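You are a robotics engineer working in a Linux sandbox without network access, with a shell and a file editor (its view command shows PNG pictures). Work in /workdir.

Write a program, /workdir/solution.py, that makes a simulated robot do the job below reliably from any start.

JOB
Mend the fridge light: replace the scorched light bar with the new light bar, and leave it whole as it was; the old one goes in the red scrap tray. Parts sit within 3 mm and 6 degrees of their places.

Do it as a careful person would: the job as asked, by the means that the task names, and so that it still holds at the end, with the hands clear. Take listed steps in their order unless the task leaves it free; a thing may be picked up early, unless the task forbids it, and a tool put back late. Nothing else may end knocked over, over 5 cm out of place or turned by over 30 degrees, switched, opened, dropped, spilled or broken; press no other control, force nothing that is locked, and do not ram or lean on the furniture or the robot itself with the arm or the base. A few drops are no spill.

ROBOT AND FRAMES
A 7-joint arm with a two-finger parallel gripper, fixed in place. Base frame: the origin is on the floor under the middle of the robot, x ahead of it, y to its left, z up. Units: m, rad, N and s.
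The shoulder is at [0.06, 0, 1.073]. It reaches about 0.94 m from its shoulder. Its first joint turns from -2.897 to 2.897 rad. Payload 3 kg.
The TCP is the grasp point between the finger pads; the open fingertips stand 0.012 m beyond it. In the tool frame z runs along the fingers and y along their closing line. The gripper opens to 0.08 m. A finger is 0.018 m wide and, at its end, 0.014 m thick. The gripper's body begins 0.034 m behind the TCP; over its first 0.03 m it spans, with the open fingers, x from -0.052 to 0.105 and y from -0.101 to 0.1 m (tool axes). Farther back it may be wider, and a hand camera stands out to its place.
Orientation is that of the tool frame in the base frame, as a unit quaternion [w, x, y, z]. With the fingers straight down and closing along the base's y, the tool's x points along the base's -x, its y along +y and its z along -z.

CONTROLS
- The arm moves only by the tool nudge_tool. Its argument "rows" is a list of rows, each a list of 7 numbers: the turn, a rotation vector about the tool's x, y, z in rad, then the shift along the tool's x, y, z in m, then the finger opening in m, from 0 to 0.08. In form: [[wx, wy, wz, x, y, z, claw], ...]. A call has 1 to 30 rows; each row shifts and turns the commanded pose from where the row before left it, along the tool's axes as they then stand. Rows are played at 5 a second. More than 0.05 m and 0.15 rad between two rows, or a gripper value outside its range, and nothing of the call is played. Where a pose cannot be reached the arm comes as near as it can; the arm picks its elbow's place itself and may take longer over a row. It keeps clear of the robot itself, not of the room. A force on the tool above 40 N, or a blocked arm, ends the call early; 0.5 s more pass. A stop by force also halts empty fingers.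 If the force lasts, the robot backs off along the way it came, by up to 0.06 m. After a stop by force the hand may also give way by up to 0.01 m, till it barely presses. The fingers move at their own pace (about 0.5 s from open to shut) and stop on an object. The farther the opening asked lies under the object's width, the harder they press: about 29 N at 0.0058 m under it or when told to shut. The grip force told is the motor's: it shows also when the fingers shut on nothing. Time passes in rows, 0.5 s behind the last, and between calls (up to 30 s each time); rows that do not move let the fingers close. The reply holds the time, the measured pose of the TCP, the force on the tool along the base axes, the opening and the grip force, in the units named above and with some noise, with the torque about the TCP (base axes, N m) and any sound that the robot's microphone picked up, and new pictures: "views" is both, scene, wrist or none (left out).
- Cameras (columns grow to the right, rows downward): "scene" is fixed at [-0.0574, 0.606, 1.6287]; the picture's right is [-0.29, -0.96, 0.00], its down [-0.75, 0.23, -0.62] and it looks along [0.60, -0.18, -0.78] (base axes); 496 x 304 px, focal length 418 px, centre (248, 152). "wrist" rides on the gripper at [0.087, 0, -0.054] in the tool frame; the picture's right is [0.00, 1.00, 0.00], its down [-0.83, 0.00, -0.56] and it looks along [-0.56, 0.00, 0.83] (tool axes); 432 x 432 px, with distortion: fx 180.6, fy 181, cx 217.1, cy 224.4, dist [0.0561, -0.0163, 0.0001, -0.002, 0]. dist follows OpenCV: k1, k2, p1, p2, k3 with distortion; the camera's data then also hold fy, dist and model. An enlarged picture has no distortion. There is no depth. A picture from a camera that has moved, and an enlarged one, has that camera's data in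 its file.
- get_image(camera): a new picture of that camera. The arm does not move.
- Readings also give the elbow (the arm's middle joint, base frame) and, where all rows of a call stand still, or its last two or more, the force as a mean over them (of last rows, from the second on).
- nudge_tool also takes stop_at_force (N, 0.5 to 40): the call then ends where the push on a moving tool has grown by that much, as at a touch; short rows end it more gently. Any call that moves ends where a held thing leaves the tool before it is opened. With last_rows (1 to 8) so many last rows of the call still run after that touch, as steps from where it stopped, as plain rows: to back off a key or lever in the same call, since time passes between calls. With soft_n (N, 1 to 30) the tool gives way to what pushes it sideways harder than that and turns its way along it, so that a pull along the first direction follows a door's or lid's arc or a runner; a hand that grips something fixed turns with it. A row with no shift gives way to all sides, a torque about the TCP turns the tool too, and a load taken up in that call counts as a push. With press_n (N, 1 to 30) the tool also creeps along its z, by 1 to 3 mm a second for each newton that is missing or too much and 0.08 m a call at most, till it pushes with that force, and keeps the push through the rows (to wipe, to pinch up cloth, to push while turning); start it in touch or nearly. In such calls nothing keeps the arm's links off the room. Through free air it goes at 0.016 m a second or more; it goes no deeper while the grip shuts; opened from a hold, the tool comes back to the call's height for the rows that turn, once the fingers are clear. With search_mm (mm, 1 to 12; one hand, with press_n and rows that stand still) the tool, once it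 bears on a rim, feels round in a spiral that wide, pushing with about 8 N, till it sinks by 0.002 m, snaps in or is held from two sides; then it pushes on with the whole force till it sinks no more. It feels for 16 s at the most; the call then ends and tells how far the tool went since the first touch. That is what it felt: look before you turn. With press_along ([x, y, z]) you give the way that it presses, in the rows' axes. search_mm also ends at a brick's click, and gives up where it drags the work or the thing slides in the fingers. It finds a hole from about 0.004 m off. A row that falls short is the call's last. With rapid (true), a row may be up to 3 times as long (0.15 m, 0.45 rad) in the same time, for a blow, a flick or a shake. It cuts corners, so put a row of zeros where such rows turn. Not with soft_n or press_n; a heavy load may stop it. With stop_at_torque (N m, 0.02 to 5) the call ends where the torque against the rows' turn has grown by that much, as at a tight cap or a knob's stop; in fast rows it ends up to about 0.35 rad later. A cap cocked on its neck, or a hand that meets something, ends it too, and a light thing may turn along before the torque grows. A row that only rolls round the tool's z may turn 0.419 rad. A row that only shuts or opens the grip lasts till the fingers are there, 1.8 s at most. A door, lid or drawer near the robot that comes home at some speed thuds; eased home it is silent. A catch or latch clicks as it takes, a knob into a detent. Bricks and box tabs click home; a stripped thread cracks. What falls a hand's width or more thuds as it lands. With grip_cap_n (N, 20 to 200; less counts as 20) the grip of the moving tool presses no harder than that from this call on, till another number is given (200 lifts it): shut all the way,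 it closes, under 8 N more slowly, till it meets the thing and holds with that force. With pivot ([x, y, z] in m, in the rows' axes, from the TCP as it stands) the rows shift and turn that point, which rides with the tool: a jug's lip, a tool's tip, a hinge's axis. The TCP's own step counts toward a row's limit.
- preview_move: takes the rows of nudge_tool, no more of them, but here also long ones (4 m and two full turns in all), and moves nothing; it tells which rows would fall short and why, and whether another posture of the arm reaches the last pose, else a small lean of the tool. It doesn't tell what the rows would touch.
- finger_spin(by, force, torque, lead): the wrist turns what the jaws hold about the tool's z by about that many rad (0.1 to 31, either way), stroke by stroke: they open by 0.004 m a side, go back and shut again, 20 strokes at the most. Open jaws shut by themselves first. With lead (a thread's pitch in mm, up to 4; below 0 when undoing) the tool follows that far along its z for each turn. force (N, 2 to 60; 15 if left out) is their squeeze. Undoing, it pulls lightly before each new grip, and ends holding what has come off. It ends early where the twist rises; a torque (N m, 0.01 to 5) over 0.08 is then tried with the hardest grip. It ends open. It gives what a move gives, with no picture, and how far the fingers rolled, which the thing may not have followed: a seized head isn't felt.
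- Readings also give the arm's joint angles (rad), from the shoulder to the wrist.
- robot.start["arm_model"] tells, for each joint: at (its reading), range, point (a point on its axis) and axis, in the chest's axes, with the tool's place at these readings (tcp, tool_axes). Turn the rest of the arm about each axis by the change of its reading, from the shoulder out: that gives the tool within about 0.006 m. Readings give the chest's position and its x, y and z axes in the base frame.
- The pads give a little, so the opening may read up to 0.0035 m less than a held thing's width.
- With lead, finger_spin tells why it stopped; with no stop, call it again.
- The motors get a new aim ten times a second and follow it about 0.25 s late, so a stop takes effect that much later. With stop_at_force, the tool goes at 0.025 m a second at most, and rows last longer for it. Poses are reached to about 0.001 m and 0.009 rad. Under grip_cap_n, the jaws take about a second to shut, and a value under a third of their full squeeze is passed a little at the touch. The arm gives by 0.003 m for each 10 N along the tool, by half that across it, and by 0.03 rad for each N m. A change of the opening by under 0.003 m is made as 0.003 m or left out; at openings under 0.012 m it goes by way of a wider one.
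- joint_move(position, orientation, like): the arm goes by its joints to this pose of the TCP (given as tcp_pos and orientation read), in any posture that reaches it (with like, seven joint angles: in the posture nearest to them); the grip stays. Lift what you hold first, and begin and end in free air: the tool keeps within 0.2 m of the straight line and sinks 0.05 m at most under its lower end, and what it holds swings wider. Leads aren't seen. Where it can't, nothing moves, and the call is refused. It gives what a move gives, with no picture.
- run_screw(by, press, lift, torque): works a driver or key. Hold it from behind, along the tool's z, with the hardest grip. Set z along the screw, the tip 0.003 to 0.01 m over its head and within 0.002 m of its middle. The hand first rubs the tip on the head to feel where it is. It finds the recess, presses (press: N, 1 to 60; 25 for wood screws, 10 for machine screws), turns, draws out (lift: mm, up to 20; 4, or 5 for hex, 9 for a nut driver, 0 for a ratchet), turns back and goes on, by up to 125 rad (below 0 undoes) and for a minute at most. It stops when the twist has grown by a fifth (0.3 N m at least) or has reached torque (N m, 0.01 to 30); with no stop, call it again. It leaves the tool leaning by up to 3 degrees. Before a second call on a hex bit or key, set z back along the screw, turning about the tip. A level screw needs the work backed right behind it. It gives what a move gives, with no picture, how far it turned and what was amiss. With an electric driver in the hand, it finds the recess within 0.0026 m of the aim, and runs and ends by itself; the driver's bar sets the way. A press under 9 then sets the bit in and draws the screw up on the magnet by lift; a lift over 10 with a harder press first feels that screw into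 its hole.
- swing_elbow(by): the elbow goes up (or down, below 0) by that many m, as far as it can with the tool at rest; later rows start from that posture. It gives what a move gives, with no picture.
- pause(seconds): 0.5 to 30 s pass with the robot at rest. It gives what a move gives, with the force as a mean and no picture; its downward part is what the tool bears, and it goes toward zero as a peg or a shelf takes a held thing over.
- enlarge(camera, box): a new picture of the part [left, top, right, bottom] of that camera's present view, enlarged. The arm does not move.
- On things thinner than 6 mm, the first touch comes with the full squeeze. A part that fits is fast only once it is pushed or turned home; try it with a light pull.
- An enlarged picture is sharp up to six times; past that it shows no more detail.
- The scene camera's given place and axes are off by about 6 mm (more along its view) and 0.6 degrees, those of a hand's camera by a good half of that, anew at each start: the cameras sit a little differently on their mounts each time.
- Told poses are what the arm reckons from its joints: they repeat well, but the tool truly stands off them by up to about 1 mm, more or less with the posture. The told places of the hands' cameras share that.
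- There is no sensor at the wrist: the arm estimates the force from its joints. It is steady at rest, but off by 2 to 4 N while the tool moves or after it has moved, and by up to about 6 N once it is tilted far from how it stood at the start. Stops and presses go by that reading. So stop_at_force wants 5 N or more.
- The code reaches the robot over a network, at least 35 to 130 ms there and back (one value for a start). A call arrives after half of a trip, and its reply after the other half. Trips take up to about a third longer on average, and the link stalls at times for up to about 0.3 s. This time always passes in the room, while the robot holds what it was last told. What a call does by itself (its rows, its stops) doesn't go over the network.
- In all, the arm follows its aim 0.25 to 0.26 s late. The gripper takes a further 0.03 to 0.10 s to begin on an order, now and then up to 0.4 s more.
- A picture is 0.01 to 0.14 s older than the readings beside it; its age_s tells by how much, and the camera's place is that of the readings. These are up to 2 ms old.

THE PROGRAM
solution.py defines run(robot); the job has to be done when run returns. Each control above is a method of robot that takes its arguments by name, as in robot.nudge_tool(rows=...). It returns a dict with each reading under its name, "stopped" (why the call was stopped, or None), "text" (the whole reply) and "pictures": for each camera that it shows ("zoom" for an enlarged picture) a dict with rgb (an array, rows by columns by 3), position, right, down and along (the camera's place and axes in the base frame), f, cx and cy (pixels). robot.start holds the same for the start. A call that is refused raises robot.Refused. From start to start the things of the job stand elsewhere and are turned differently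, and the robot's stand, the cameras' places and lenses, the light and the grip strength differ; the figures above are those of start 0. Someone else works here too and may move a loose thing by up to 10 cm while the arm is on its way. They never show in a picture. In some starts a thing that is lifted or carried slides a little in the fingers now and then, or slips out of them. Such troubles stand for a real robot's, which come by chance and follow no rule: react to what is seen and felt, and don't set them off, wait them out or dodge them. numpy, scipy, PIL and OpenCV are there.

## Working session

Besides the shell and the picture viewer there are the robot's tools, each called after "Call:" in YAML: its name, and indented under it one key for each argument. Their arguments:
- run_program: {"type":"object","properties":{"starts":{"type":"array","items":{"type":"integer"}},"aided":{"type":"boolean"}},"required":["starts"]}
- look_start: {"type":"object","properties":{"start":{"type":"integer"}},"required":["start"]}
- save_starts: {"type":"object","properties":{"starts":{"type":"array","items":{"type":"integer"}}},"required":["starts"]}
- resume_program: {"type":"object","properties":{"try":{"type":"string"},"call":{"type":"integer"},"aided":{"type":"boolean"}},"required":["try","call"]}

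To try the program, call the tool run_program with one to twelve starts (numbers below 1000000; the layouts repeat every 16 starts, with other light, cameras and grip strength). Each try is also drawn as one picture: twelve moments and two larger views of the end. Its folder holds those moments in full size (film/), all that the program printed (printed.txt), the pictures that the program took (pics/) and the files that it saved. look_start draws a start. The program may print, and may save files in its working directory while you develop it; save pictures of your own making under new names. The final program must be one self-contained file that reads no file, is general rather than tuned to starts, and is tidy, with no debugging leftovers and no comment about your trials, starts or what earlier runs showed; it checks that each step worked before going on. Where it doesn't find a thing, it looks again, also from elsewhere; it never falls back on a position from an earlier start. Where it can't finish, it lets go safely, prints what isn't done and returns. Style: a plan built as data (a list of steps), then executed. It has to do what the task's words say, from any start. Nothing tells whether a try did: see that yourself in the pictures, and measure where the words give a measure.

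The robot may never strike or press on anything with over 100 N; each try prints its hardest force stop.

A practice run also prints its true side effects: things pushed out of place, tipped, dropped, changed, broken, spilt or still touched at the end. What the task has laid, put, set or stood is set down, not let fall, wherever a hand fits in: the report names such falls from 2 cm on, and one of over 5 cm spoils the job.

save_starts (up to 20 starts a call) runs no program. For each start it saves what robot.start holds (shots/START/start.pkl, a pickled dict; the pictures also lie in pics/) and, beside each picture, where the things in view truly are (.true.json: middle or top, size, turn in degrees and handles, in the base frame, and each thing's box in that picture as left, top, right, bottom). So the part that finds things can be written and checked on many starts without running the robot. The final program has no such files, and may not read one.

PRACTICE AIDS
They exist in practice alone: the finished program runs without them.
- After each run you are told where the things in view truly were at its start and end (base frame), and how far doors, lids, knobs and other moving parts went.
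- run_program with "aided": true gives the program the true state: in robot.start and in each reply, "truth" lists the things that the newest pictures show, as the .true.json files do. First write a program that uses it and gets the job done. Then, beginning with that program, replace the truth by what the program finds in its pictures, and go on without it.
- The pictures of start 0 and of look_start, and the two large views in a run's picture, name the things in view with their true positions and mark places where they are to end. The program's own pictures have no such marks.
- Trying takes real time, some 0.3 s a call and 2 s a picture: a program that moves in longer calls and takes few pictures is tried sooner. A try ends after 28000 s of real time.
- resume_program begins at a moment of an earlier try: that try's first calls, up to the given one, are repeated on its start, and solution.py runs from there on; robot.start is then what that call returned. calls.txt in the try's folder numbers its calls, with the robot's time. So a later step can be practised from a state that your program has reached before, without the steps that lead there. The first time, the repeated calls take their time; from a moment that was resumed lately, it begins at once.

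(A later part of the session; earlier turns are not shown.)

View /workdir/pics/m1.png

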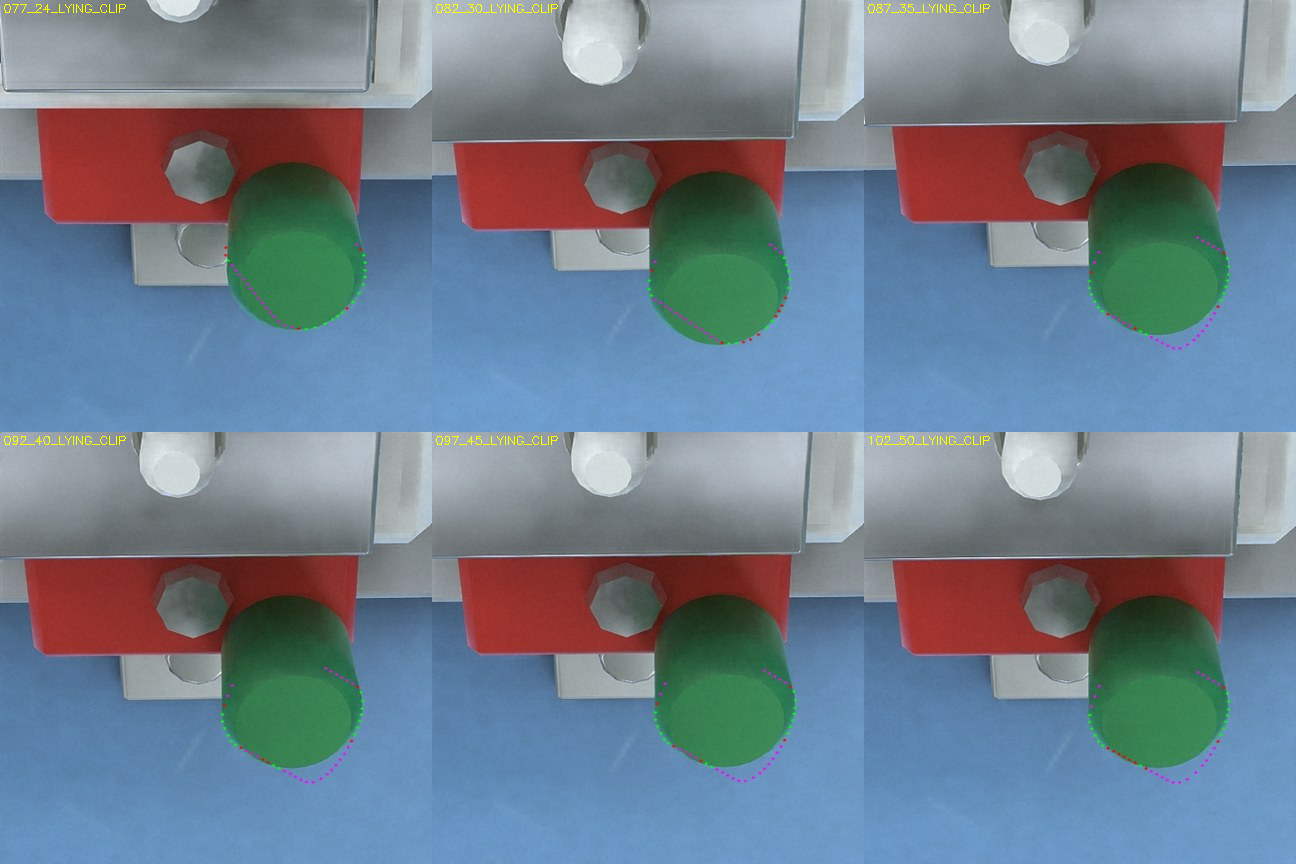

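```bash
cd /workdir && wc -l dev/src/*.py && cat dev/src/a_head.py dev/src/b_models.py
```

```text
  116 dev/src/a_head.py
  185 dev/src/b_models.py
  337 dev/src/c_vision.py
  153 dev/src/d_arm.py
  645 dev/src/e_job.py
   36 dev/src/x_drop.py
   21 dev/src/x_flip.py
    8 dev/src/x_inject.py
   37 dev/src/x_run.py
   26 dev/src/x_settle.py
   60 dev/src/x_stat.py
   90 dev/src/z_debug.py
 1714 total
"""Mend the fridge light: strip it, scrap the scorched bar and rebuild it round the new one."""
import itertools
from contextlib import suppress
from dataclasses import dataclass, replace

import cv2
import numpy as np
from numpy.linalg import inv, norm
from scipy.spatial import ConvexHull
from scipy.spatial.transform import Rotation

# What is to be done, how, and with what. The light is rebuilt in the leaflet's order.
PLAN = [
    ("find the light, the tray and the new bar", "survey"),
    ("take the cover off", "move", "cover", "bench"),
    ("take the diffuser out", "move", "diffuser", "bench"),
    ("pull the first clip", "move", "first clip", "bench"),
    ("pull the second clip", "move", "second clip", "bench"),
    ("lift the reflector off", "move", "reflector", "bench"),
    ("lay the scorched bar in the scrap tray", "move", "scorched bar", "tray"),
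    ("set the new bar on the pins", "move", "new bar", "seat"),
    ("put the reflector back", "move", "reflector", "seat"),
    ("push the second clip home", "move", "second clip", "seat"),
    ("push the first clip home", "move", "first clip", "seat"),
    ("put the diffuser back", "move", "diffuser", "seat"),
    ("snap the cover on", "move", "cover", "seat"),
]


class Setback(Exception):
    """Something did not go as meant; the step can look again and retry."""


class Crowded(Setback):
    """The fingers have no room to take a part."""


class Stuck(Exception):
    """The job cannot be finished."""


# ---------------------------------------------------------------- poses and solids

def pose(shift=(0, 0, 0), turn=(0, 0, 0)):
    """The 4x4 pose with this position and rotation vector."""
    T = np.eye(4)
    T[:3, :3] = cv2.Rodrigues(np.array(turn, float))[0]
    T[:3, 3] = shift
    return T


def shift_of(T):
    return T[:3, 3]


def turn_of(T):
    return Rotation.from_matrix(T[:3, :3]).as_rotvec()


def heading_of(T):
    return np.arctan2(T[1, 0], T[0, 0])


def raised(T, height):
    return pose((0, 0, height)) @ T


def levelled(T):
    return pose(shift_of(T), (0, 0, heading_of(T)))


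def moved(T, points):
    return np.asarray(points) @ T[:3, :3].T + T[:3, 3]


def grid(*axes):
    return np.array(list(itertools.product(*axes)), float)


def span(low, high, step):
    return np.linspace(low, high, int(np.ceil((high - low) / step)) + 1)


def ring(radius, z, x=0.0, corners=24):
    angle = np.arange(corners) * 2 * np.pi / corners
    return np.c_[x + radius * np.cos(angle), radius * np.sin(angle), np.full(corners, z)]


def rect(length, width, z, x=0.0, y=0.0):
    return np.array([(x + i * length / 2, y + j * width / 2, z)
                     for i, j in ((1, 1), (-1, 1), (-1, -1), (1, -1))])


def block(length, width, bottom, top, x=0.0, bevel=0.0):
    """The corners of a box, with all its edges bevelled if asked."""
    if not bevel:
        return np.vstack([rect(length, width, z, x) for z in (bottom, top)])
    short, slim = length - 2 * bevel, width - 2 * bevel
    return np.vstack([block(short, slim, bottom, top, x),
                      block(length, slim, bottom + bevel, top - bevel, x),
                      block(short, width, bottom + bevel, top - bevel, x)])


def faces(points):
    """The planes (outward normal, offset) that bound the points' convex hull."""
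    return np.unique(ConvexHull(points).equations.round(9), axis=0)


DOWN = pose(turn=(np.pi, 0, 0))  # from an upright thing's axes to those of the tool over it
SLANT = np.pi / 4                # how the tool leans before a quarter turn, and after it


def tool_over(pitch, flip):
    """The axes of the tool over a thing, leaning towards the thing's x and turned about itself."""
    return pose(turn=(0, pitch, 0)) @ pose(turn=(0, 0, flip)) @ DOWN


# ---------------------------------------------------------------- the things and the hand

# How a colour changes across an edge, outside to inside: weights of R, G, B and |R - B|.
PALE, WARM, RED = (0, 0, 0, -1), (1, 0, -1, 0), (1, -1, 0, 0)
GREEN, BLUE, CREAM = (-0.5, 1, -0.5, 0), (-1, 0, 1, 0), (1, 0, -0.85, 0)
DARK, ANY = (-0.33, -0.33, -0.33, 0), (0, 0, 0, 0)

# Surface colours, whatever their brightness: blueness, greenness and how far they may be off.
HUES = {"bench": (0.29, 0, 0.14), "white": (0, 0, 0.14), "haze": (0.08, 0, 0.11),
        "red": (-0.48, -0.29, 0.3), "green": (0.2, 0.33, 0.2), "cream": (-0.12, 0.04, 0.11)}


class Shape:
    """Convex solids, seen by their outlines, and flat marks on them, each with its edge tint."""

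    def __init__(self, solids, marks=()):
        pieces = [*solids, *marks]
        self.corners = np.vstack([points for points, _ in pieces])
        ends = np.cumsum([len(points) for points, _ in pieces])
        spans = [(np.arange(end - len(points), end), tint)
                 for (points, tint), end in zip(pieces, ends)]
        self.solids, self.marks = spans[:len(solids)], spans[len(solids):]


@dataclass(eq=False)
class Kind:
    """A sort of thing. Its frame lies in the middle of its underside, with x along it."""
    size: tuple            # length, width, height
    shape: Shape
    sketch: list           # its look from above: (hue, outline), painted in this order
    bulk: list = None      # the solids to keep clear of, if not just its box
    grip_z: float = 0.0    # height of the TCP over its underside in a plain grasp
    opening: float = 0.0   # finger opening to take it with
    snaps: bool = False    # a push fit
    round: bool = False    # alike from all sides
    postures: list = None  # the ways in which it may come to lie after a fall
    # Only for a toppled thing:
    lie: np.ndarray = None  # the pose of the upright thing's frame in this one
    righted: "Kind" = None  # what a quarter turn about its y makes of it, its x going up
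    grip_x: float = 0.0     # where along it to take it for that turn
    headings: int = 1       # how many headings to try in looking for it

    def __post_init__(self):
        length, width, height = self.size
        self.postures = self.postures or [self]
        self.lie = np.eye(4) if self.lie is None else self.lie
        self.box = block(length, width, 0, height)
        self.bulk = self.bulk or [self.box]
        self.bounds = [faces(solid) for solid in self.bulk]
        self.skin = grid(span(-length / 2, length / 2, 0.012),
                         span(-width / 2, width / 2, 0.012), (0, height))


def toppled(kind, turn, righted=None, **changes):
    """A kind as it lies after a turn, to be taken near the edge over which it will be righted."""
    box = moved(pose(turn=turn), kind.box)
    lie = pose((*-box.mean(0)[:2], -box[:, 2].min()), turn)
    length, width, height = size = tuple(np.ptp(box, axis=0))
    low = height < 0.05  # else it may show against the room instead of the bench
    shape = Shape([(moved(lie, kind.shape.corners[index]), tint if tint and low else ANY)
                   for index, tint in kind.shape.solids])
    grip = {"grip_x": max(length / 2 - 0.015, 0.017 - length / 2) if righted else 0.0,
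            "grip_z": max(height - 0.015, 0.017), "opening": kind.opening + width - kind.size[1]}
    return replace(kind, size=size, shape=shape, bulk=None, lie=lie, righted=righted,
                   **{**grip, **changes})


def on_bench(hue, length, width, z):
    """The sketch of a plain thing, seen at about the height z, with bench all round it."""
    off = 0.009 + 0.6 * z
    return [(hue, rect(length, width, z)),
            *[("bench", rect(length, 0.012, z, y=side * (width / 2 + off))) for side in (1, -1)],
            *[("bench", rect(0.012, width, z, x=side * (length / 2 + off))) for side in (1, -1)]]


def light_bar(leds):
    solids = [(block(0.132, 0.024, 0, 0.012), PALE),
              *[(block(0.008, 0.007, 0.0123, 0.0137, x), WARM) for x in leds]]
    marks = [(rect(0.094, 0.014, 0.0124), BLUE),
             *[(ring(0.0037, 0.012, x, 12), DARK) for x in PINS]]
    return Kind((0.132, 0.024, 0.012), Shape(solids, marks),
                on_bench("white", 0.132, 0.024, 0.008), grip_z=0.0168, opening=0.038)


PINS, PIN_TOP = (0.056, -0.056), 0.064
NEW_BAR = light_bar(leds=(-0.036, -0.012, 0.012, 0.036))
SCORCHED_BAR = light_bar(leds=(-0.036, 0.036))
REFLECTOR_FENCE = [*[block(0.003, 0.033, 0.01, 0.013, x) for x in (-0.04, 0.04)],
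                   *[block(0.083, 0.003, 0.01, 0.013) + (0, y, 0) for y in (-0.015, 0.015)]]
REFLECTOR_RIMS = [rect(0.136, 0.0338, 0.01), rect(0.096, 0.016, 0.01),
                  *[ring(0.0037, 0.01, x, 12) for x in PINS]]
REFLECTOR = Kind(
    (0.136, 0.034, 0.013),
    Shape([(solid, None) for solid in (block(0.136, 0.034, 0, 0.01), *REFLECTOR_FENCE)],
          [(rim, ANY) for rim in (*REFLECTOR_RIMS, rect(0.083, 0.033, 0.013))]),
    on_bench("white", 0.136, 0.034, 0.01), grip_z=0.0145, opening=0.054)
CLIP_BODY = np.vstack([ring(0.008, 0), ring(0.008, 0.0125), ring(0.0066, 0.0146)])
CLIP = Kind(
    (0.016, 0.016, 0.0146), Shape([(CLIP_BODY, GREEN)]),
    [("green", ring(0.008, 0.008)), *[("not green", rect(0.012, 0.012, 0.008, x, y))
                                      for x, y in grid((-0.017, 0.017), (-0.017, 0.017))]],
    grip_z=0.015, opening=0.036, snaps=True, round=True)
DIFFUSER = Kind(
    (0.076, 0.026, 0.013), Shape([(block(0.0764, 0.0262, 0, 0.0133, bevel=0.002), CREAM)]),
    on_bench("cream", 0.076, 0.026, 0.008), grip_z=0.017, opening=0.046)
COVER = Kind(
    (0.1545, 0.0503, 0.042),
    Shape([(block(0.1545, 0.0503, 0.0405, 0.0415), PALE)]),
    on_bench("haze", 0.16, 0.056, 0.03), grip_z=0.032, opening=0.074, snaps=True)
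TRAY = Kind(
    (0.18, 0.11, 0.024), Shape([(block(0.18, 0.11, 0, 0.024), RED)]),
    on_bench("red", 0.18, 0.11, 0.018),
    bulk=[block(0.006, 0.11, 0, 0.024, x) for x in (-0.087, 0.087)]
    + [block(0.18, 0.006, 0, 0.024) + (0, y, 0) for y in (-0.052, 0.052)])
TRAY_FLOOR = (0.168, 0.098, 0.004)
JIG_SOLIDS = [(block(0.2, 0.1, 0, 0.0125, bevel=0.002), PALE), (block(0.244, 0.024, 0, 0.004), PALE),
              (block(0.164, 0.06, 0.012, 0.034), None),
              *[(block(0.018, 0.04, 0.0125, 0.028, x, 0.0015), RED) for x in (-0.089, 0.089)]]
JIG = Kind(
    (0.244, 0.1, 0.076), Shape(JIG_SOLIDS), on_bench("white", 0.2, 0.1, 0.02),
    bulk=[block(0.2, 0.1, 0, 0.0125), block(0.244, 0.024, 0, 0.007),
          block(0.196, 0.04, 0, 0.028), block(0.164, 0.06, 0, 0.036),
          *[block(0.005, 0.005, 0, PIN_TOP, x) for x in PINS]])
COVERED_JIG = replace(JIG, shape=Shape([*JIG_SOLIDS, (block(0.1545, 0.0503, 0.034, 0.0757), PALE)]))
# The leaflet's frame lies in its front edge, from which it leans back over its foot.
LEAFLET_RUNGS = [rect(0.42, 0.002, z, y=0.001 + 0.553 * z) for z in (0, 0.08, 0.265)]
LEAFLET = Kind(
    (0.42, 0.2, 0.265),
    Shape([(np.vstack(LEAFLET_RUNGS[:2]), PALE), (np.vstack(LEAFLET_RUNGS[1:]), None),
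           (block(0.42, 0.19, 0, 0.002) + (0, 0.105, 0), PALE)]),
    [("white", rect(0.4, 0.03, 0, y=0.022)),
     *[("bench", rect(0.1, 0.02, 0, x, -0.016)) for x in (-0.15, -0.05, 0.05, 0.15)],
     *[("bench", rect(0.03, 0.03, 0, x)) for x in (-0.235, 0.235)]],
    bulk=[np.vstack([*LEAFLET_RUNGS, rect(0.42, 0.002, 0, y=0.2)])])

# Toppled parts are righted a quarter turn at a time; a long one is stood on its end on the way.
ON_ITS_END, ON_ITS_BACK, ON_ITS_SIDE = (0, np.pi / 2, 0), (0, np.pi, 0), (np.pi / 2, 0, 0)
LYING_CLIP = toppled(CLIP, ON_ITS_END, CLIP, grip_x=0, grip_z=0.014, round=False, headings=12)
UPTURNED_CLIP = toppled(CLIP, ON_ITS_BACK, LYING_CLIP, grip_x=0, grip_z=0.015)
CLIP.postures += [UPTURNED_CLIP, LYING_CLIP]
for long_part in (NEW_BAR, REFLECTOR, DIFFUSER, SCORCHED_BAR):
    standing = None if long_part is SCORCHED_BAR else toppled(long_part, ON_ITS_END, long_part)
    long_part.postures += [toppled(long_part, ON_ITS_SIDE, standing, headings=2)]
    if long_part is not DIFFUSER:
        long_part.postures.insert(1, toppled(long_part, ON_ITS_BACK, standing))
UPTURNED_REFLECTOR = REFLECTOR.postures[1]  # its sides mirror the bench, so only rims show
UPTURNED_REFLECTOR.shape = Shape([(UPTURNED_REFLECTOR.box, None)],
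                                 [(rim + (0, 0, 0.003), ANY) for rim in REFLECTOR_RIMS])

# The light's parts from the bottom up, and their seats in the jig's frame.
SEATS = {
    "scorched bar": (SCORCHED_BAR, (0, 0, 0.034)),
    "new bar": (NEW_BAR, (0, 0, 0.034)),
    "reflector": (REFLECTOR, (0, 0, 0.046)),
    "first clip": (CLIP, (PINS[0], 0, 0.056)),
    "second clip": (CLIP, (PINS[1], 0, 0.056)),
    "diffuser": (DIFFUSER, (0, 0, 0.056)),
    "cover": (COVER, (0, 0, 0.034)),
}

FINGERTIP = 0.0126  # how far the fingers stand beyond the TCP
WIDE_OPEN = 0.08
HAND_BODY = np.vstack(
    [grid(span(-0.035, 0.035, 0.014), span(-0.101, 0.101, 0.014), [-0.034]),
     grid(span(-0.052, 0.105, 0.014), span(-0.05, 0.05, 0.014), [-0.034]),
     grid((-0.03, 0, 0.03), (-0.102, 0.102), span(-0.094, -0.046, 0.012)),
     grid((-0.053, 0.11), span(-0.05, 0.05, 0.017), span(-0.082, -0.046, 0.012))]
    + [ring(0.065, z, corners=10) for z in (-0.12, -0.17, -0.22, -0.27)])


def fingers(opening):
    """The solids of both fingers in the tool's frame: for each its tip and its shank."""
    tip = grid((-0.009, 0.009), (0, 0.014), (-0.006, FINGERTIP))
    shank = np.vstack([grid((-0.01, 0.01), (0.004, 0.015), [-0.006]),
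                       grid((-0.011, 0.011), (0.006, 0.028), [-0.034])])
    return [(solid + (0, opening / 2, 0)) * (1, side, 1)
            for solid in (tip, shank) for side in (1, -1)]


def hand_points(opening):
    """Points all over the hand, in the tool's frame."""
    tips = grid(span(-0.009, 0.009, 0.005), opening / 2 + span(0, 0.014, 0.005), [FINGERTIP])
    return np.vstack([tips, tips * (1, -1, 1), *fingers(opening), HAND_BODY])
```

```bash
cd /workdir && cat dev/src/c_vision.py
```

```text
# ---------------------------------------------------------------- seeing

def camera_pose(picture):
    axes = np.array([picture[axis] for axis in ("right", "down", "along")]).T
    return pose(picture["position"], Rotation.from_matrix(axes).as_rotvec())


def hues_of(rgb):
    r, g, b = np.moveaxis(rgb + 4.0, -1, 0)
    return (b - r) / (b + r), (2 * g - r - b) / (2 * g + r + b)


def white_balance(rgb):
    """Channel gains that give the bench, the picture's one large blue area, its own hue."""
    smooth = cv2.blur(rgb.astype(np.float32), (5, 5))
    blueness = hues_of(smooth)[0]
    bench = np.median(smooth[abs(blueness - np.percentile(blueness, 92)) < 0.05], axis=0)
    gains = np.array([1 - HUES["bench"][0], 1, 1 + HUES["bench"][0]]) / (bench + 4)
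    return (gains * (160 + 4)).astype(np.float32)


class View:
    """A picture without distortion, its camera's pose, and the solids that hide parts of it."""

    def __init__(self, picture, gains, correction=np.eye(4)):
        self.rgb = picture["rgb"].astype(np.float32) * gains
        self.size = np.array(self.rgb.shape[1::-1])
        self.focal = picture["f"]
        self.centre = np.array([picture["cx"], picture["cy"]]) - 0.5
        self.camera = camera_pose(picture) @ correction
        self.tool = None
        self.hand = []
        smooth = cv2.GaussianBlur(self.rgb, (0, 0), 0.8)
        self.channels = np.dstack([smooth, abs(smooth[..., 0] - smooth[..., 2])])

    def pixels(self, points):
        """Where points given in the camera's frame show."""
        return self.focal * points[..., :2] / np.maximum(points[..., 2:], 1e-3) + self.centre

    def screens(self, solids):
        """The faces, in the camera's frame, of the hand and of these solids."""
        return [faces(moved(inv(self.camera), solid)) for solid in [*self.hand, *solids]]


class Chart:
    """A view laid out flat, as seen from straight above, on the level through a middle point."""

    def __init__(self, view, middle, half, cell=0.0025):
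        self.origin, self.cell = np.array(middle) - (half, half, 0), cell
        x, y = np.meshgrid(*[np.arange(0, 2 * half, cell)] * 2)
        points = moved(inv(view.camera), self.origin + np.dstack([x, y, 0 * x]))
        at = view.pixels(points).astype(np.float32)
        shown = np.ones(view.rgb.shape[:2], np.uint8)
        for solid in view.hand:
            outline = view.pixels(moved(inv(view.camera), solid)).clip(-9999, 9999)
            cv2.fillConvexPoly(shown, cv2.convexHull(outline.astype(np.int32)), 0)
        shown = cv2.erode(shown, np.ones((5, 5), np.uint8))
        self.seen = cv2.remap(shown, at, None, cv2.INTER_NEAREST) > 0
        self.hues = hues_of(cv2.remap(view.channels[..., :3], at, None, cv2.INTER_LINEAR))

    def likeness(self, hue, unseen=0.4):
        blueness, greenness, spread = HUES[hue.split()[-1]]
        alike = np.exp(-(np.hypot(self.hues[0] - blueness, self.hues[1] - greenness) / spread) ** 2)
        alike = 1 - alike if hue.startswith("not") else alike
        return np.where(self.seen, alike, unseen).astype(np.float32)

    def room(self):
        """Each cell's distance from anything that is not bare bench, and from the bench's edge."""
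        bare = (self.likeness("bench", unseen=0) > 0.3).astype(np.uint8)
        whole = cv2.morphologyEx(bare | ~self.seen, cv2.MORPH_CLOSE, np.ones((75, 75), np.uint8))
        return [cv2.distanceTransform(area, cv2.DIST_L2, 3) * self.cell for area in (bare, whole)]

    def cells(self, points):
        """Rows and columns of these points, kept within the chart."""
        index = np.round((points - self.origin)[..., :2] / self.cell).astype(int)
        index = index.clip(0, len(self.seen) - 1)
        return index[..., 1], index[..., 0]

    def matches(self, sketch, turns, count=4):
        """The (score, x, y, heading) of the places that look most like the sketch."""
        maps = {hue: self.likeness(hue) for hue, _ in sketch}
        half = int(max(norm(outline[:, :2], axis=1).max() for _, outline in sketch) / self.cell) + 1
        peaks = []
        for turn in turns:
            layers = np.full((2 * half + 1,) * 2, -1, np.int32)
            for k, (_, outline) in enumerate(sketch):
                corners = moved(pose(turn=(0, 0, turn)), outline)[:, :2] / self.cell + half
                cv2.fillConvexPoly(layers, np.round(corners * 16).astype(np.int32), k, shift=4)
            score = 1.0
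            for k, (hue, _) in enumerate(sketch):
                kernel = (layers == k).astype(np.float32)
                share = cv2.filter2D(maps[hue], -1, kernel / kernel.sum(),
                                     borderType=cv2.BORDER_CONSTANT).clip(0)
                score = score * (np.sqrt(share) if k else share ** 2)
            for _ in range(count):
                _, best, _, cell = cv2.minMaxLoc(score)
                peaks.append((best, *(self.origin[:2] + self.cell * np.array(cell)), turn))
                cv2.circle(score, cell, half * 2 // 3, 0, -1)
        found = []
        for score, x, y, turn in sorted(peaks, reverse=True):
            if all(np.hypot(x - u, y - v) > 0.6 * half * self.cell or abs(np.sin(turn - other)) > 0.5
                   for _, u, v, other in found):
                found.append((score, x, y, turn))
        return found[:count]


def ray_hits(planes, points, margin):
    """Whether the lines of sight through the points meet a solid, and whether before them."""
    along, gap = points @ planes[:, :3].T, margin - planes[:, 3]
    depth = gap / np.where(abs(along) < 1e-12, 1e-12, along)
    near = np.where(along < 0, depth, 0).max(1)
    meets = near < np.where(along >= 0, depth, np.inf).min(1)
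    return meets, meets & (near < 1)


def edge_samples(view, shape, corners, screens):
    """Points on a shape's visible edges: corner indices, place between them, normal and tint."""
    pixels = view.pixels(corners)
    hulls = [faces(corners[index]) for index, _ in shape.solids]
    loops = [(index[ConvexHull(pixels[index], qhull_options="QJ").vertices], tint, k)
             for k, (index, tint) in enumerate(shape.solids) if tint]
    for index, tint in shape.marks:
        x, y = pixels[index].T
        if x @ np.roll(y, -1) < y @ np.roll(x, -1):
            loops.append((index[::-1], tint, None))
    found = [np.zeros((0, 9))]
    for first, tint, own in loops:
        second = np.roll(first, -1)
        length = norm(pixels[second] - pixels[first], axis=1)
        count = np.clip(length // 6, length > 1.5, 80).astype(int)
        t = np.concatenate([(np.arange(n) + 0.5) / max(n, 1) for n in count])
        i, j = np.repeat(first, count), np.repeat(second, count)
        t = t * corners[i, 2] / (t * corners[i, 2] + (1 - t) * corners[j, 2])
        points = corners[i] + t[:, None] * (corners[j] - corners[i])
        side = pixels[j] - pixels[i]
        normal = side[:, ::-1] * (1, -1) / norm(side, axis=1, keepdims=True)
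        at = view.pixels(points)
        keep = ((at > 3) & (at < view.size - 4)).all(1) & (points[:, 2] > 0.01)
        nearby = [(planes, -0.0003) for k, planes in enumerate(hulls) if k != own]
        for planes, margin in nearby + [(planes, 0.001) for planes in screens]:
            if tint is PALE and own is not None:  # a pale outline shows only against the bench
                keep &= ~ray_hits(planes, points, 0.0007)[0]
            else:
                keep &= ~ray_hits(planes, points, margin)[1]
        found.append(np.c_[i, j, t, normal, np.tile(tint, (len(t), 1))][keep])
    found = np.vstack(found)
    return *found[:, :2].T.astype(int), found[:, 2:3], found[:, 3:5], found[:, 5:]


def nearest_edges(view, at, normal, tint, reach):
    """How far along each normal the picture has an edge of that tint, and whether it has one."""
    offsets = np.arange(-np.ceil(reach) - 2, np.ceil(reach) + 2.1, 0.5)
    profile = 0
    for aside in (-2, 0, 2):
        line = (at + aside * normal[:, ::-1] * (-1, 1))[:, None] + offsets[:, None] * normal[:, None]
        profile = profile + cv2.remap(view.channels, line.astype(np.float32), None,
                                      cv2.INTER_LINEAR, borderMode=cv2.BORDER_REPLICATE) / 3
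    step = profile[:, :-4] - profile[:, 4:]
    gain = np.where(tint.any(1)[:, None], np.einsum("nsc,nc->ns", step, tint),
                    norm(step[..., :3], axis=2) / 2)
    before, here, after, offsets = gain[:, :-2], gain[:, 1:-1], gain[:, 2:], offsets[3:-3]
    peaks = np.where((here >= before) & (here > after), here, 0)
    k = (peaks * np.exp(-0.7 * (offsets / reach) ** 2)).argmax(1)
    pick = np.arange(len(k)), k
    bend = np.minimum(before[pick] - 2 * here[pick] + after[pick], -1e-6)
    between = np.clip((before[pick] - after[pick]) / bend, -1, 1) / 4
    return offsets[k] + between, peaks[pick] > 7


def fit_edges(sights, shape, slack, reach):
    """Parameters that lay a shape's edges on those of some pictures, and their support.

    A sight is a view, its screens, and the shape's pose in its camera for given parameters.
    Slack is how far each parameter may stray from zero, reach how far off an edge may be.
    Support is the share of the edges that agree, lessened if some parameter is not borne out.
    """
    slack = np.array(slack, float)
    x = np.zeros(len(slack))
    while True:
        columns = []
        for view, screens, place in sights:
            corners = moved(place(x), shape.corners)
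            i, j, t, normal, tint = edge_samples(view, shape, corners, screens)
            if len(i) < 12:
                return x, 0.0
            points = shape.corners[i] + t * (shape.corners[j] - shape.corners[i])
            at = view.pixels(moved(place(x), points))
            slope = [((view.pixels(moved(place(x + 1e-6 * e), points)) - at) * normal).sum(1) / 1e-6
                     for e in np.eye(len(x))]
            scale = view.focal / np.median(corners[i, 2])
            window = max(2.0, reach * scale)
            columns.append((np.array(slope).T, *nearest_edges(view, at, normal, tint, window),
                            np.full(len(i), window), np.full(len(i), max(1.3, 0.0004 * scale))))
        slope, offset, found, window, near = map(np.concatenate, zip(*columns))
        change = np.zeros(len(x))
        for softness in (0.6, 0.4, 0.25, 0.25):
            miss = (offset - slope @ change) / (softness * window)
            weight = found / (1 + miss ** 2) ** 2 / np.maximum(1, window / 3) ** 2
            change = np.linalg.solve(slope.T @ (slope * weight[:, None]) + np.diag(slack ** -2),
                                     slope.T @ (weight * offset) - x / slack ** 2)
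        x = x + change
        if reach < 0.0006:
            agree, say = found & (abs(offset - slope @ change) < near), slope ** 2 + 1e-9
            return x, np.sqrt(agree.mean() * (agree @ say / say.sum(0)).min())
        reach *= 0.65


def fit_pose(views, kind, guesses, slack, reach, hidden_by=()):
    """The pose near one of the guesses at which a thing shows best in the views, and how well."""
    screens, fits = [view.screens(hidden_by) for view in views], []
    if kind.round:
        slack = (*slack[:5], 1e-5)
    for guess in guesses:
        sights = [(view, planes, lambda x, start=inv(view.camera) @ guess: start @ pose(x[:3], x[3:]))
                  for view, planes in zip(views, screens)]
        x, support = fit_edges(sights, kind.shape, slack, reach)
        fits.append((guess @ pose(x[:3], x[3:]), support))
        if support > 0.95:
            break
    return max(fits, key=lambda fit: fit[1])


def tell_ends(view, kind, T):
    """A clip's kind and pose, put right by the dark bore that tells its foot from its head."""
    lying = kind is LYING_CLIP
    middle = inv(view.camera) @ T @ pose((0, 0, kind.size[2] / 2), (0, lying * np.pi / 2, 0))
    facing = -shift_of(middle) @ middle[:3, 2] / norm(shift_of(middle))
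    if abs(facing) < 0.3:
        return kind, T
    rings = [ring(radius, np.sign(facing) * CLIP.size[2] / 2) for radius in (0.0015, 0.0053)]
    at = view.pixels(moved(middle, rings)).astype(np.float32)
    bore, rim = np.median(cv2.remap(view.rgb[..., 1], at, None, cv2.INTER_LINEAR), axis=1)
    foot = bore < 0.75 * rim
    if lying:
        return kind, T @ pose(turn=(0, 0, np.pi * (foot == (facing > 0))))
    return UPTURNED_CLIP if foot else CLIP, T


def tell_faces(view, kind, T):
    """A reflector's kind and pose, put right by whether its fence shows across its two rails."""
    tops = {REFLECTOR: 0.01, UPTURNED_REFLECTOR: 0.013}
    if kind not in tops:
        return kind, T
    lines = (grid((0.04, -0.04), (0.011, -0.011), [tops[kind]])[:, None]
             + grid(span(-0.005, 0.005, 0.001), [0], [0]))
    at = view.pixels(moved(inv(view.camera) @ T, lines)).astype(np.float32)
    shade = cv2.remap(view.channels[..., 1], at, None, cv2.INTER_LINEAR) + 1
    fenced = np.median(abs(np.diff(shade, 2)).max(1) / shade.mean(1)) > 0.13
    told = REFLECTOR if fenced else UPTURNED_REFLECTOR
    return told, T @ pose((0, 0, tops[kind] - tops[told]))


TELLERS = {CLIP: tell_ends, REFLECTOR: tell_faces}  # for parts whose outline is alike either way up


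def edge_nearness(view, blur):
    """For each of eight directions, how near each pixel is to an edge that runs that way."""
    dx, dy = (cv2.Sobel(view.channels[..., :3], -1, *order) / 8 for order in ((1, 0), (0, 1)))
    steepest = np.hypot(dx, dy).argmax(2)[..., None]
    dx, dy = (np.take_along_axis(d, steepest, 2)[..., 0] for d in (dx, dy))
    maps = []
    for angle in np.arange(8) * np.pi / 8:
        aligned = np.sin(np.arctan2(dy, dx) - angle) ** 16 * np.tanh(np.hypot(dx, dy) / 4)
        widened = cv2.dilate(aligned.astype(np.float32), np.ones((blur, blur), np.uint8))
        maps.append(np.pad(cv2.GaussianBlur(widened, (0, 0), blur / 2)[1:-1, 1:-1], 1))
    return np.array(maps)


def scour(views, kind, middle):
    """Guesses at where a long part lies round a pose, face up but maybe leaning on something."""
    loops = [rect(*kind.size), *[kind.shape.corners[index] for index, _ in kind.shape.marks]]
    dashes = np.array([(a + t * (b - a), a + (t + 0.01) * (b - a))
                       for loop in loops if len(loop) == 4 for a, b in zip(loop, np.roll(loop, -1, 0))
                       for t in span(0.15, 0.85, 0.2 if norm(b - a) > 0.06 else 0.7)])

    def scores(tries, maps):
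        turns = Rotation.from_rotvec(tries[:, 3:]).as_matrix()
        points = dashes.reshape(-1, 3) @ turns.transpose(0, 2, 1) + tries[:, None, :3]
        total = 0
        for view, nearness in zip(views, maps):
            at = view.pixels(moved(inv(view.camera) @ middle, points))
            along = at[:, 1::2] - at[:, ::2]
            way = np.round(np.arctan2(along[..., 1], along[..., 0]) * 8 / np.pi).astype(int) % 8
            at = np.round(at[:, ::2]).clip(0, view.size - 1).astype(int)
            total = total + nearness[way, at[..., 1], at[..., 0]].mean(1)
        return total

    noise = np.random.default_rng(0).standard_normal
    tries = noise((300000, 6)) * (0.07, 0.03, 0.022, 0.12, 0.2, 0.2)
    maps = [edge_nearness(view, 7) for view in views]
    score = np.concatenate([scores(batch, maps) for batch in np.split(tries, 60)])
    for blur, kept in ((5, 1500), (3, 500)):
        maps = [edge_nearness(view, blur) for view in views]
        tries = tries[np.argsort(-score)[:kept]]
        score = scores(tries, maps)
        for _ in range(40):
            others = tries + noise(tries.shape) * (1, 0.5, 0.7, 25, 12, 8) * blur * 0.0006
            other = scores(others, maps)
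            tries[other > score], score = others[other > score], np.maximum(score, other)
    guesses = []
    for x in tries[np.argsort(-score)]:
        if all(abs((x - known) / (1, 1, 1, 50, 20, 20)).max() > 0.004 for known in guesses):
            guesses.append(x)
    return [middle @ pose(x[:3], x[3:]) for x in guesses[:25]]


class Eye:
    """The camera on the hand."""

    def __init__(self, robot, arm):
        self.robot, self.arm = robot, arm
        self.lens = robot.start["pictures"]["wrist"]
        self.mount = inv(arm.at) @ camera_pose(self.lens)
        self.correction = np.eye(4)
        self.gains = None

    def shoot(self, points=None):
        """A new view, enlarged round the points if any are given."""
        size = len(self.lens["rgb"])
        box = [0, 0, size, size]
        if points is not None:
            local = moved(inv(self.arm.at @ self.mount @ self.correction), points)
            at = self.lens["f"] * local[:, :2] / np.maximum(local[:, 2:], 0.01)
            at = (at + (self.lens["cx"], self.lens["cy"])).clip(0, size)
            half = int(np.clip(np.ptp(at, axis=0).max() / 2 + 10, size / 12, size / 2))
            x, y = ((at.min(0) + at.max(0)) / 2).clip(half, size - half).astype(int).tolist()
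            box = [x - half, y - half, x + half, y + half]
        picture = self.robot.enlarge(camera="wrist", box=box)["pictures"]["zoom"]
        if self.gains is None:
            self.gains = white_balance(picture["rgb"])
        view = View(picture, self.gains, self.correction)
        view.tool = camera_pose(picture) @ inv(self.mount)
        palm = block(0.026, 0.2, -0.06, -0.034)
        view.hand = [moved(view.tool, solid) for solid in (*fingers(self.arm.width), palm)]
        return view
```

```bash
cd /workdir && cat dev/src/d_arm.py
```

```text
# ---------------------------------------------------------------- moving

class Arm:
    """Turns paths of tool poses into rows, and knows roughly what the arm can reach."""

    GRIP_FORCE = 40
    GIVE = 0.00015  # m for each N across the tool
    UPPER_ARM, FOREARM, FOREARM_CRANK, FULL_STRETCH = 0.327, 0.393, 0.21, 0.719
    WRIST_DEPTH, WRIST_OFFSET = 0.207, 0.088

    def __init__(self, robot):
        self.robot, self.reading = robot, robot.start
        self.aim, self.claw = self.at, WIDE_OPEN
        self.snapped = False  # set when a push fit is heard going home
        model = robot.start["arm_model"]
        self.shoulder = np.add(robot.start["chest position"], model["point"][0])
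        self.roll_range = model["range"][-1]

    @property
    def at(self):
        w, x, y, z = self.reading["orientation"]
        return pose(self.reading["tcp_pos"], Rotation.from_quat([x, y, z, w]).as_rotvec())

    @property
    def width(self):
        return self.reading["width"]

    def polar(self, point):
        """A point's distance from the arm's axis, and its bearing."""
        x, y = (point - self.shoulder)[:2]
        return np.hypot(x, y), np.arctan2(y, x)

    def posture(self, T):
        """For a tool pose with the elbow up: the reach to spare, and the last joint's angle.

        Reach also ends where the hand lines up with the forearm: there the elbow is thrown out.
        """
        flange = (shift_of(T) - self.shoulder) @ T[:3, :3] - (0, 0, self.WRIST_DEPTH)
        wrist = T[:3, :3] @ (flange - (*flange[:2] * self.WRIST_OFFSET / norm(flange[:2]), 0))
        stretch = norm(wrist)
        corner = (stretch + (self.FOREARM ** 2 - self.UPPER_ARM ** 2) / stretch) / 2 / self.FOREARM
        slope = np.arccos(min(corner, 1)) - np.arcsin(wrist[2] / stretch) + self.FOREARM_CRANK
        forearm = pose(turn=(0, 0, np.arctan2(wrist[1], wrist[0]))) @ pose(turn=(0, slope, 0))
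        (x, _, _), (y, _, _), (_, aside, up) = T[:3, :3].T @ forearm[:3, :3]
        off_line = self.WRIST_DEPTH * (0.6 * abs(aside) - up) - 0.005
        low = np.mean(self.roll_range) - np.pi
        return (min(self.FULL_STRETCH - stretch, off_line),
                (np.arctan2(y, -x) - low) % (2 * np.pi) + low)

    def reaches(self, T, spare=0.0, spare_roll=0.1):
        (left, roll), (low, high) = self.posture(T), self.roll_range
        return left > spare and low + spare_roll < roll < high - spare_roll

    def easier(self, T):
        """This tool pose or its half turn, whichever leaves the last joint more play."""
        return min(T, T @ pose(turn=(0, 0, np.pi)),
                   key=lambda at: abs(self.posture(at)[1] - np.mean(self.roll_range)))

    def routes(self, goal):
        """Paths that go up, across and down to a pose, the lowest and the most direct first."""
        low, high = sorted((self.aim[2, 3], goal[2, 3]))
        for top in (*np.arange(high, low - 0.001, -0.03), *span(high + 0.015, high + 0.3, 0.015)):
            ends = [raised(T, top - T[2, 3]) for T in (self.aim, goal)]
            across = self.waypoints(ends)
            middle = across[len(across) // 2 + 1]
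            inward = (self.shoulder - shift_of(middle)) * (0.15, 0.15, 0)
            for detour in ([], [pose(inward) @ middle], [pose(2 * inward) @ middle],
                           [levelled(T) @ DOWN for T in ends]):
                path = [ends[0], *detour, ends[1], goal]
                yield [T for T, last in zip(path, [self.aim, *path])
                       if not np.allclose(T, last, atol=0.002)] or [goal]

    def waypoints(self, path, step=0.04):
        """Poses a row apart along a path, turning the way that keeps the wrist off its stop."""
        def split(T):
            heading = heading_of(T)
            wanted = self.polar(shift_of(T))[1] + np.pi - self.posture(T)[1]
            heading += 2 * np.pi * np.round((wanted - heading) / (2 * np.pi))
            return heading, pose(turn=turn_of(pose(turn=(0, 0, -heading)) @ T))

        poses = []
        for start, end in zip([self.aim, *path], path):
            (heading, lean), (end_heading, end_lean) = split(start), split(end)
            shift, swing = shift_of(end) - shift_of(start), end_heading - heading
            tilt = turn_of(inv(lean) @ end_lean)
            rows = int(np.ceil(max(norm(shift) / step, (abs(swing) + norm(tilt)) / 0.13, 1)))
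            poses += poses[-1:]
            poses += [pose(shift_of(start) + t * shift, (0, 0, heading + t * swing))
                      @ lean @ pose(turn=t * tilt) for t in np.arange(1, rows + 1) / rows]
        return poses

    def play(self, poses, **options):
        """Send poses as rows and keep track of the commanded pose; False if the arm stopped."""
        for first in range(0, len(poses), 30):
            batch = [self.aim, *poses[first:first + 30]]
            steps = [inv(a) @ b for a, b in zip(batch, batch[1:])]
            rows = [[*turn_of(step).tolist(), *shift_of(step).tolist(), float(self.claw)]
                    for step in steps]
            self.reading = self.robot.nudge_tool(rows=rows, grip_cap_n=self.GRIP_FORCE, **options)
            self.snapped |= "snap" in self.reading.get("heard", "")
            if self.reading["stopped"]:
                nearest = min(batch, key=lambda T: norm(shift_of(T - self.at)))
                self.aim = raised(nearest, self.at[2, 3] - nearest[2, 3])
                return False
            self.aim = self.at if "out of reach" in self.reading["text"] else batch[-1]
            if norm(shift_of(self.aim - batch[-1])) > 0.004:
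                return False
        return True

    def follow(self, *path, step=0.04, **options):
        return self.play(self.waypoints(path, step), **options)

    def feel_towards(self, T, step=0.002):
        """Move slowly to a pose; True if something is touched on the way."""
        return not self.follow(T, step=step, stop_at_force=6)

    def set_fingers(self, opening, rows=2):
        self.claw = opening
        if not self.play([self.aim] * rows):
            self.play([self.aim] * rows)

    def glide(self, *path, step=0.04):
        """Follow a path through free air, and there learn how far the commanded pose has drifted."""
        if not self.follow(*path, step=step):
            if "held thing" not in (self.reading["stopped"] or ""):
                with suppress(self.robot.Refused):
                    self.reading = self.robot.swing_elbow(by=0.2)
            raise Setback("the arm was stopped on its way")
        drift = inv(self.aim) @ self.at
        shift, turn = shift_of(drift), turn_of(drift)
        self.aim = self.aim @ pose(shift * (1 if norm(shift) > 0.0015 else 0.35),
                                   turn * (1 if norm(turn) > 0.012 else 0.2))

    def press(self):
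        """Push along the fingers till it snaps, yielding to the side load if need be."""
        aside = np.zeros(3)
        for force in (27, 30, 30):
            self.play([pose(aside) @ self.aim] * 6, press_n=force)
            if self.snapped:
                break
            aside = np.multiply(self.reading["force"], (self.GIVE, self.GIVE, 0))
        self.aim = raised(self.aim, self.at[2, 3] - self.aim[2, 3])

    def rub_towards(self, T):
        """Bear down lightly while moving across to over a pose."""
        self.follow(T, step=0.005, press_n=8)
        self.aim = raised(self.aim, self.at[2, 3] - self.aim[2, 3])

    def feel_for_hole(self):
        """Bear down lightly and spiral round until what is held sinks in."""
        self.play([self.aim] * 2, press_n=8, search_mm=3)
        self.aim = pose(shift_of(self.at) - shift_of(self.aim)) @ self.aim
```

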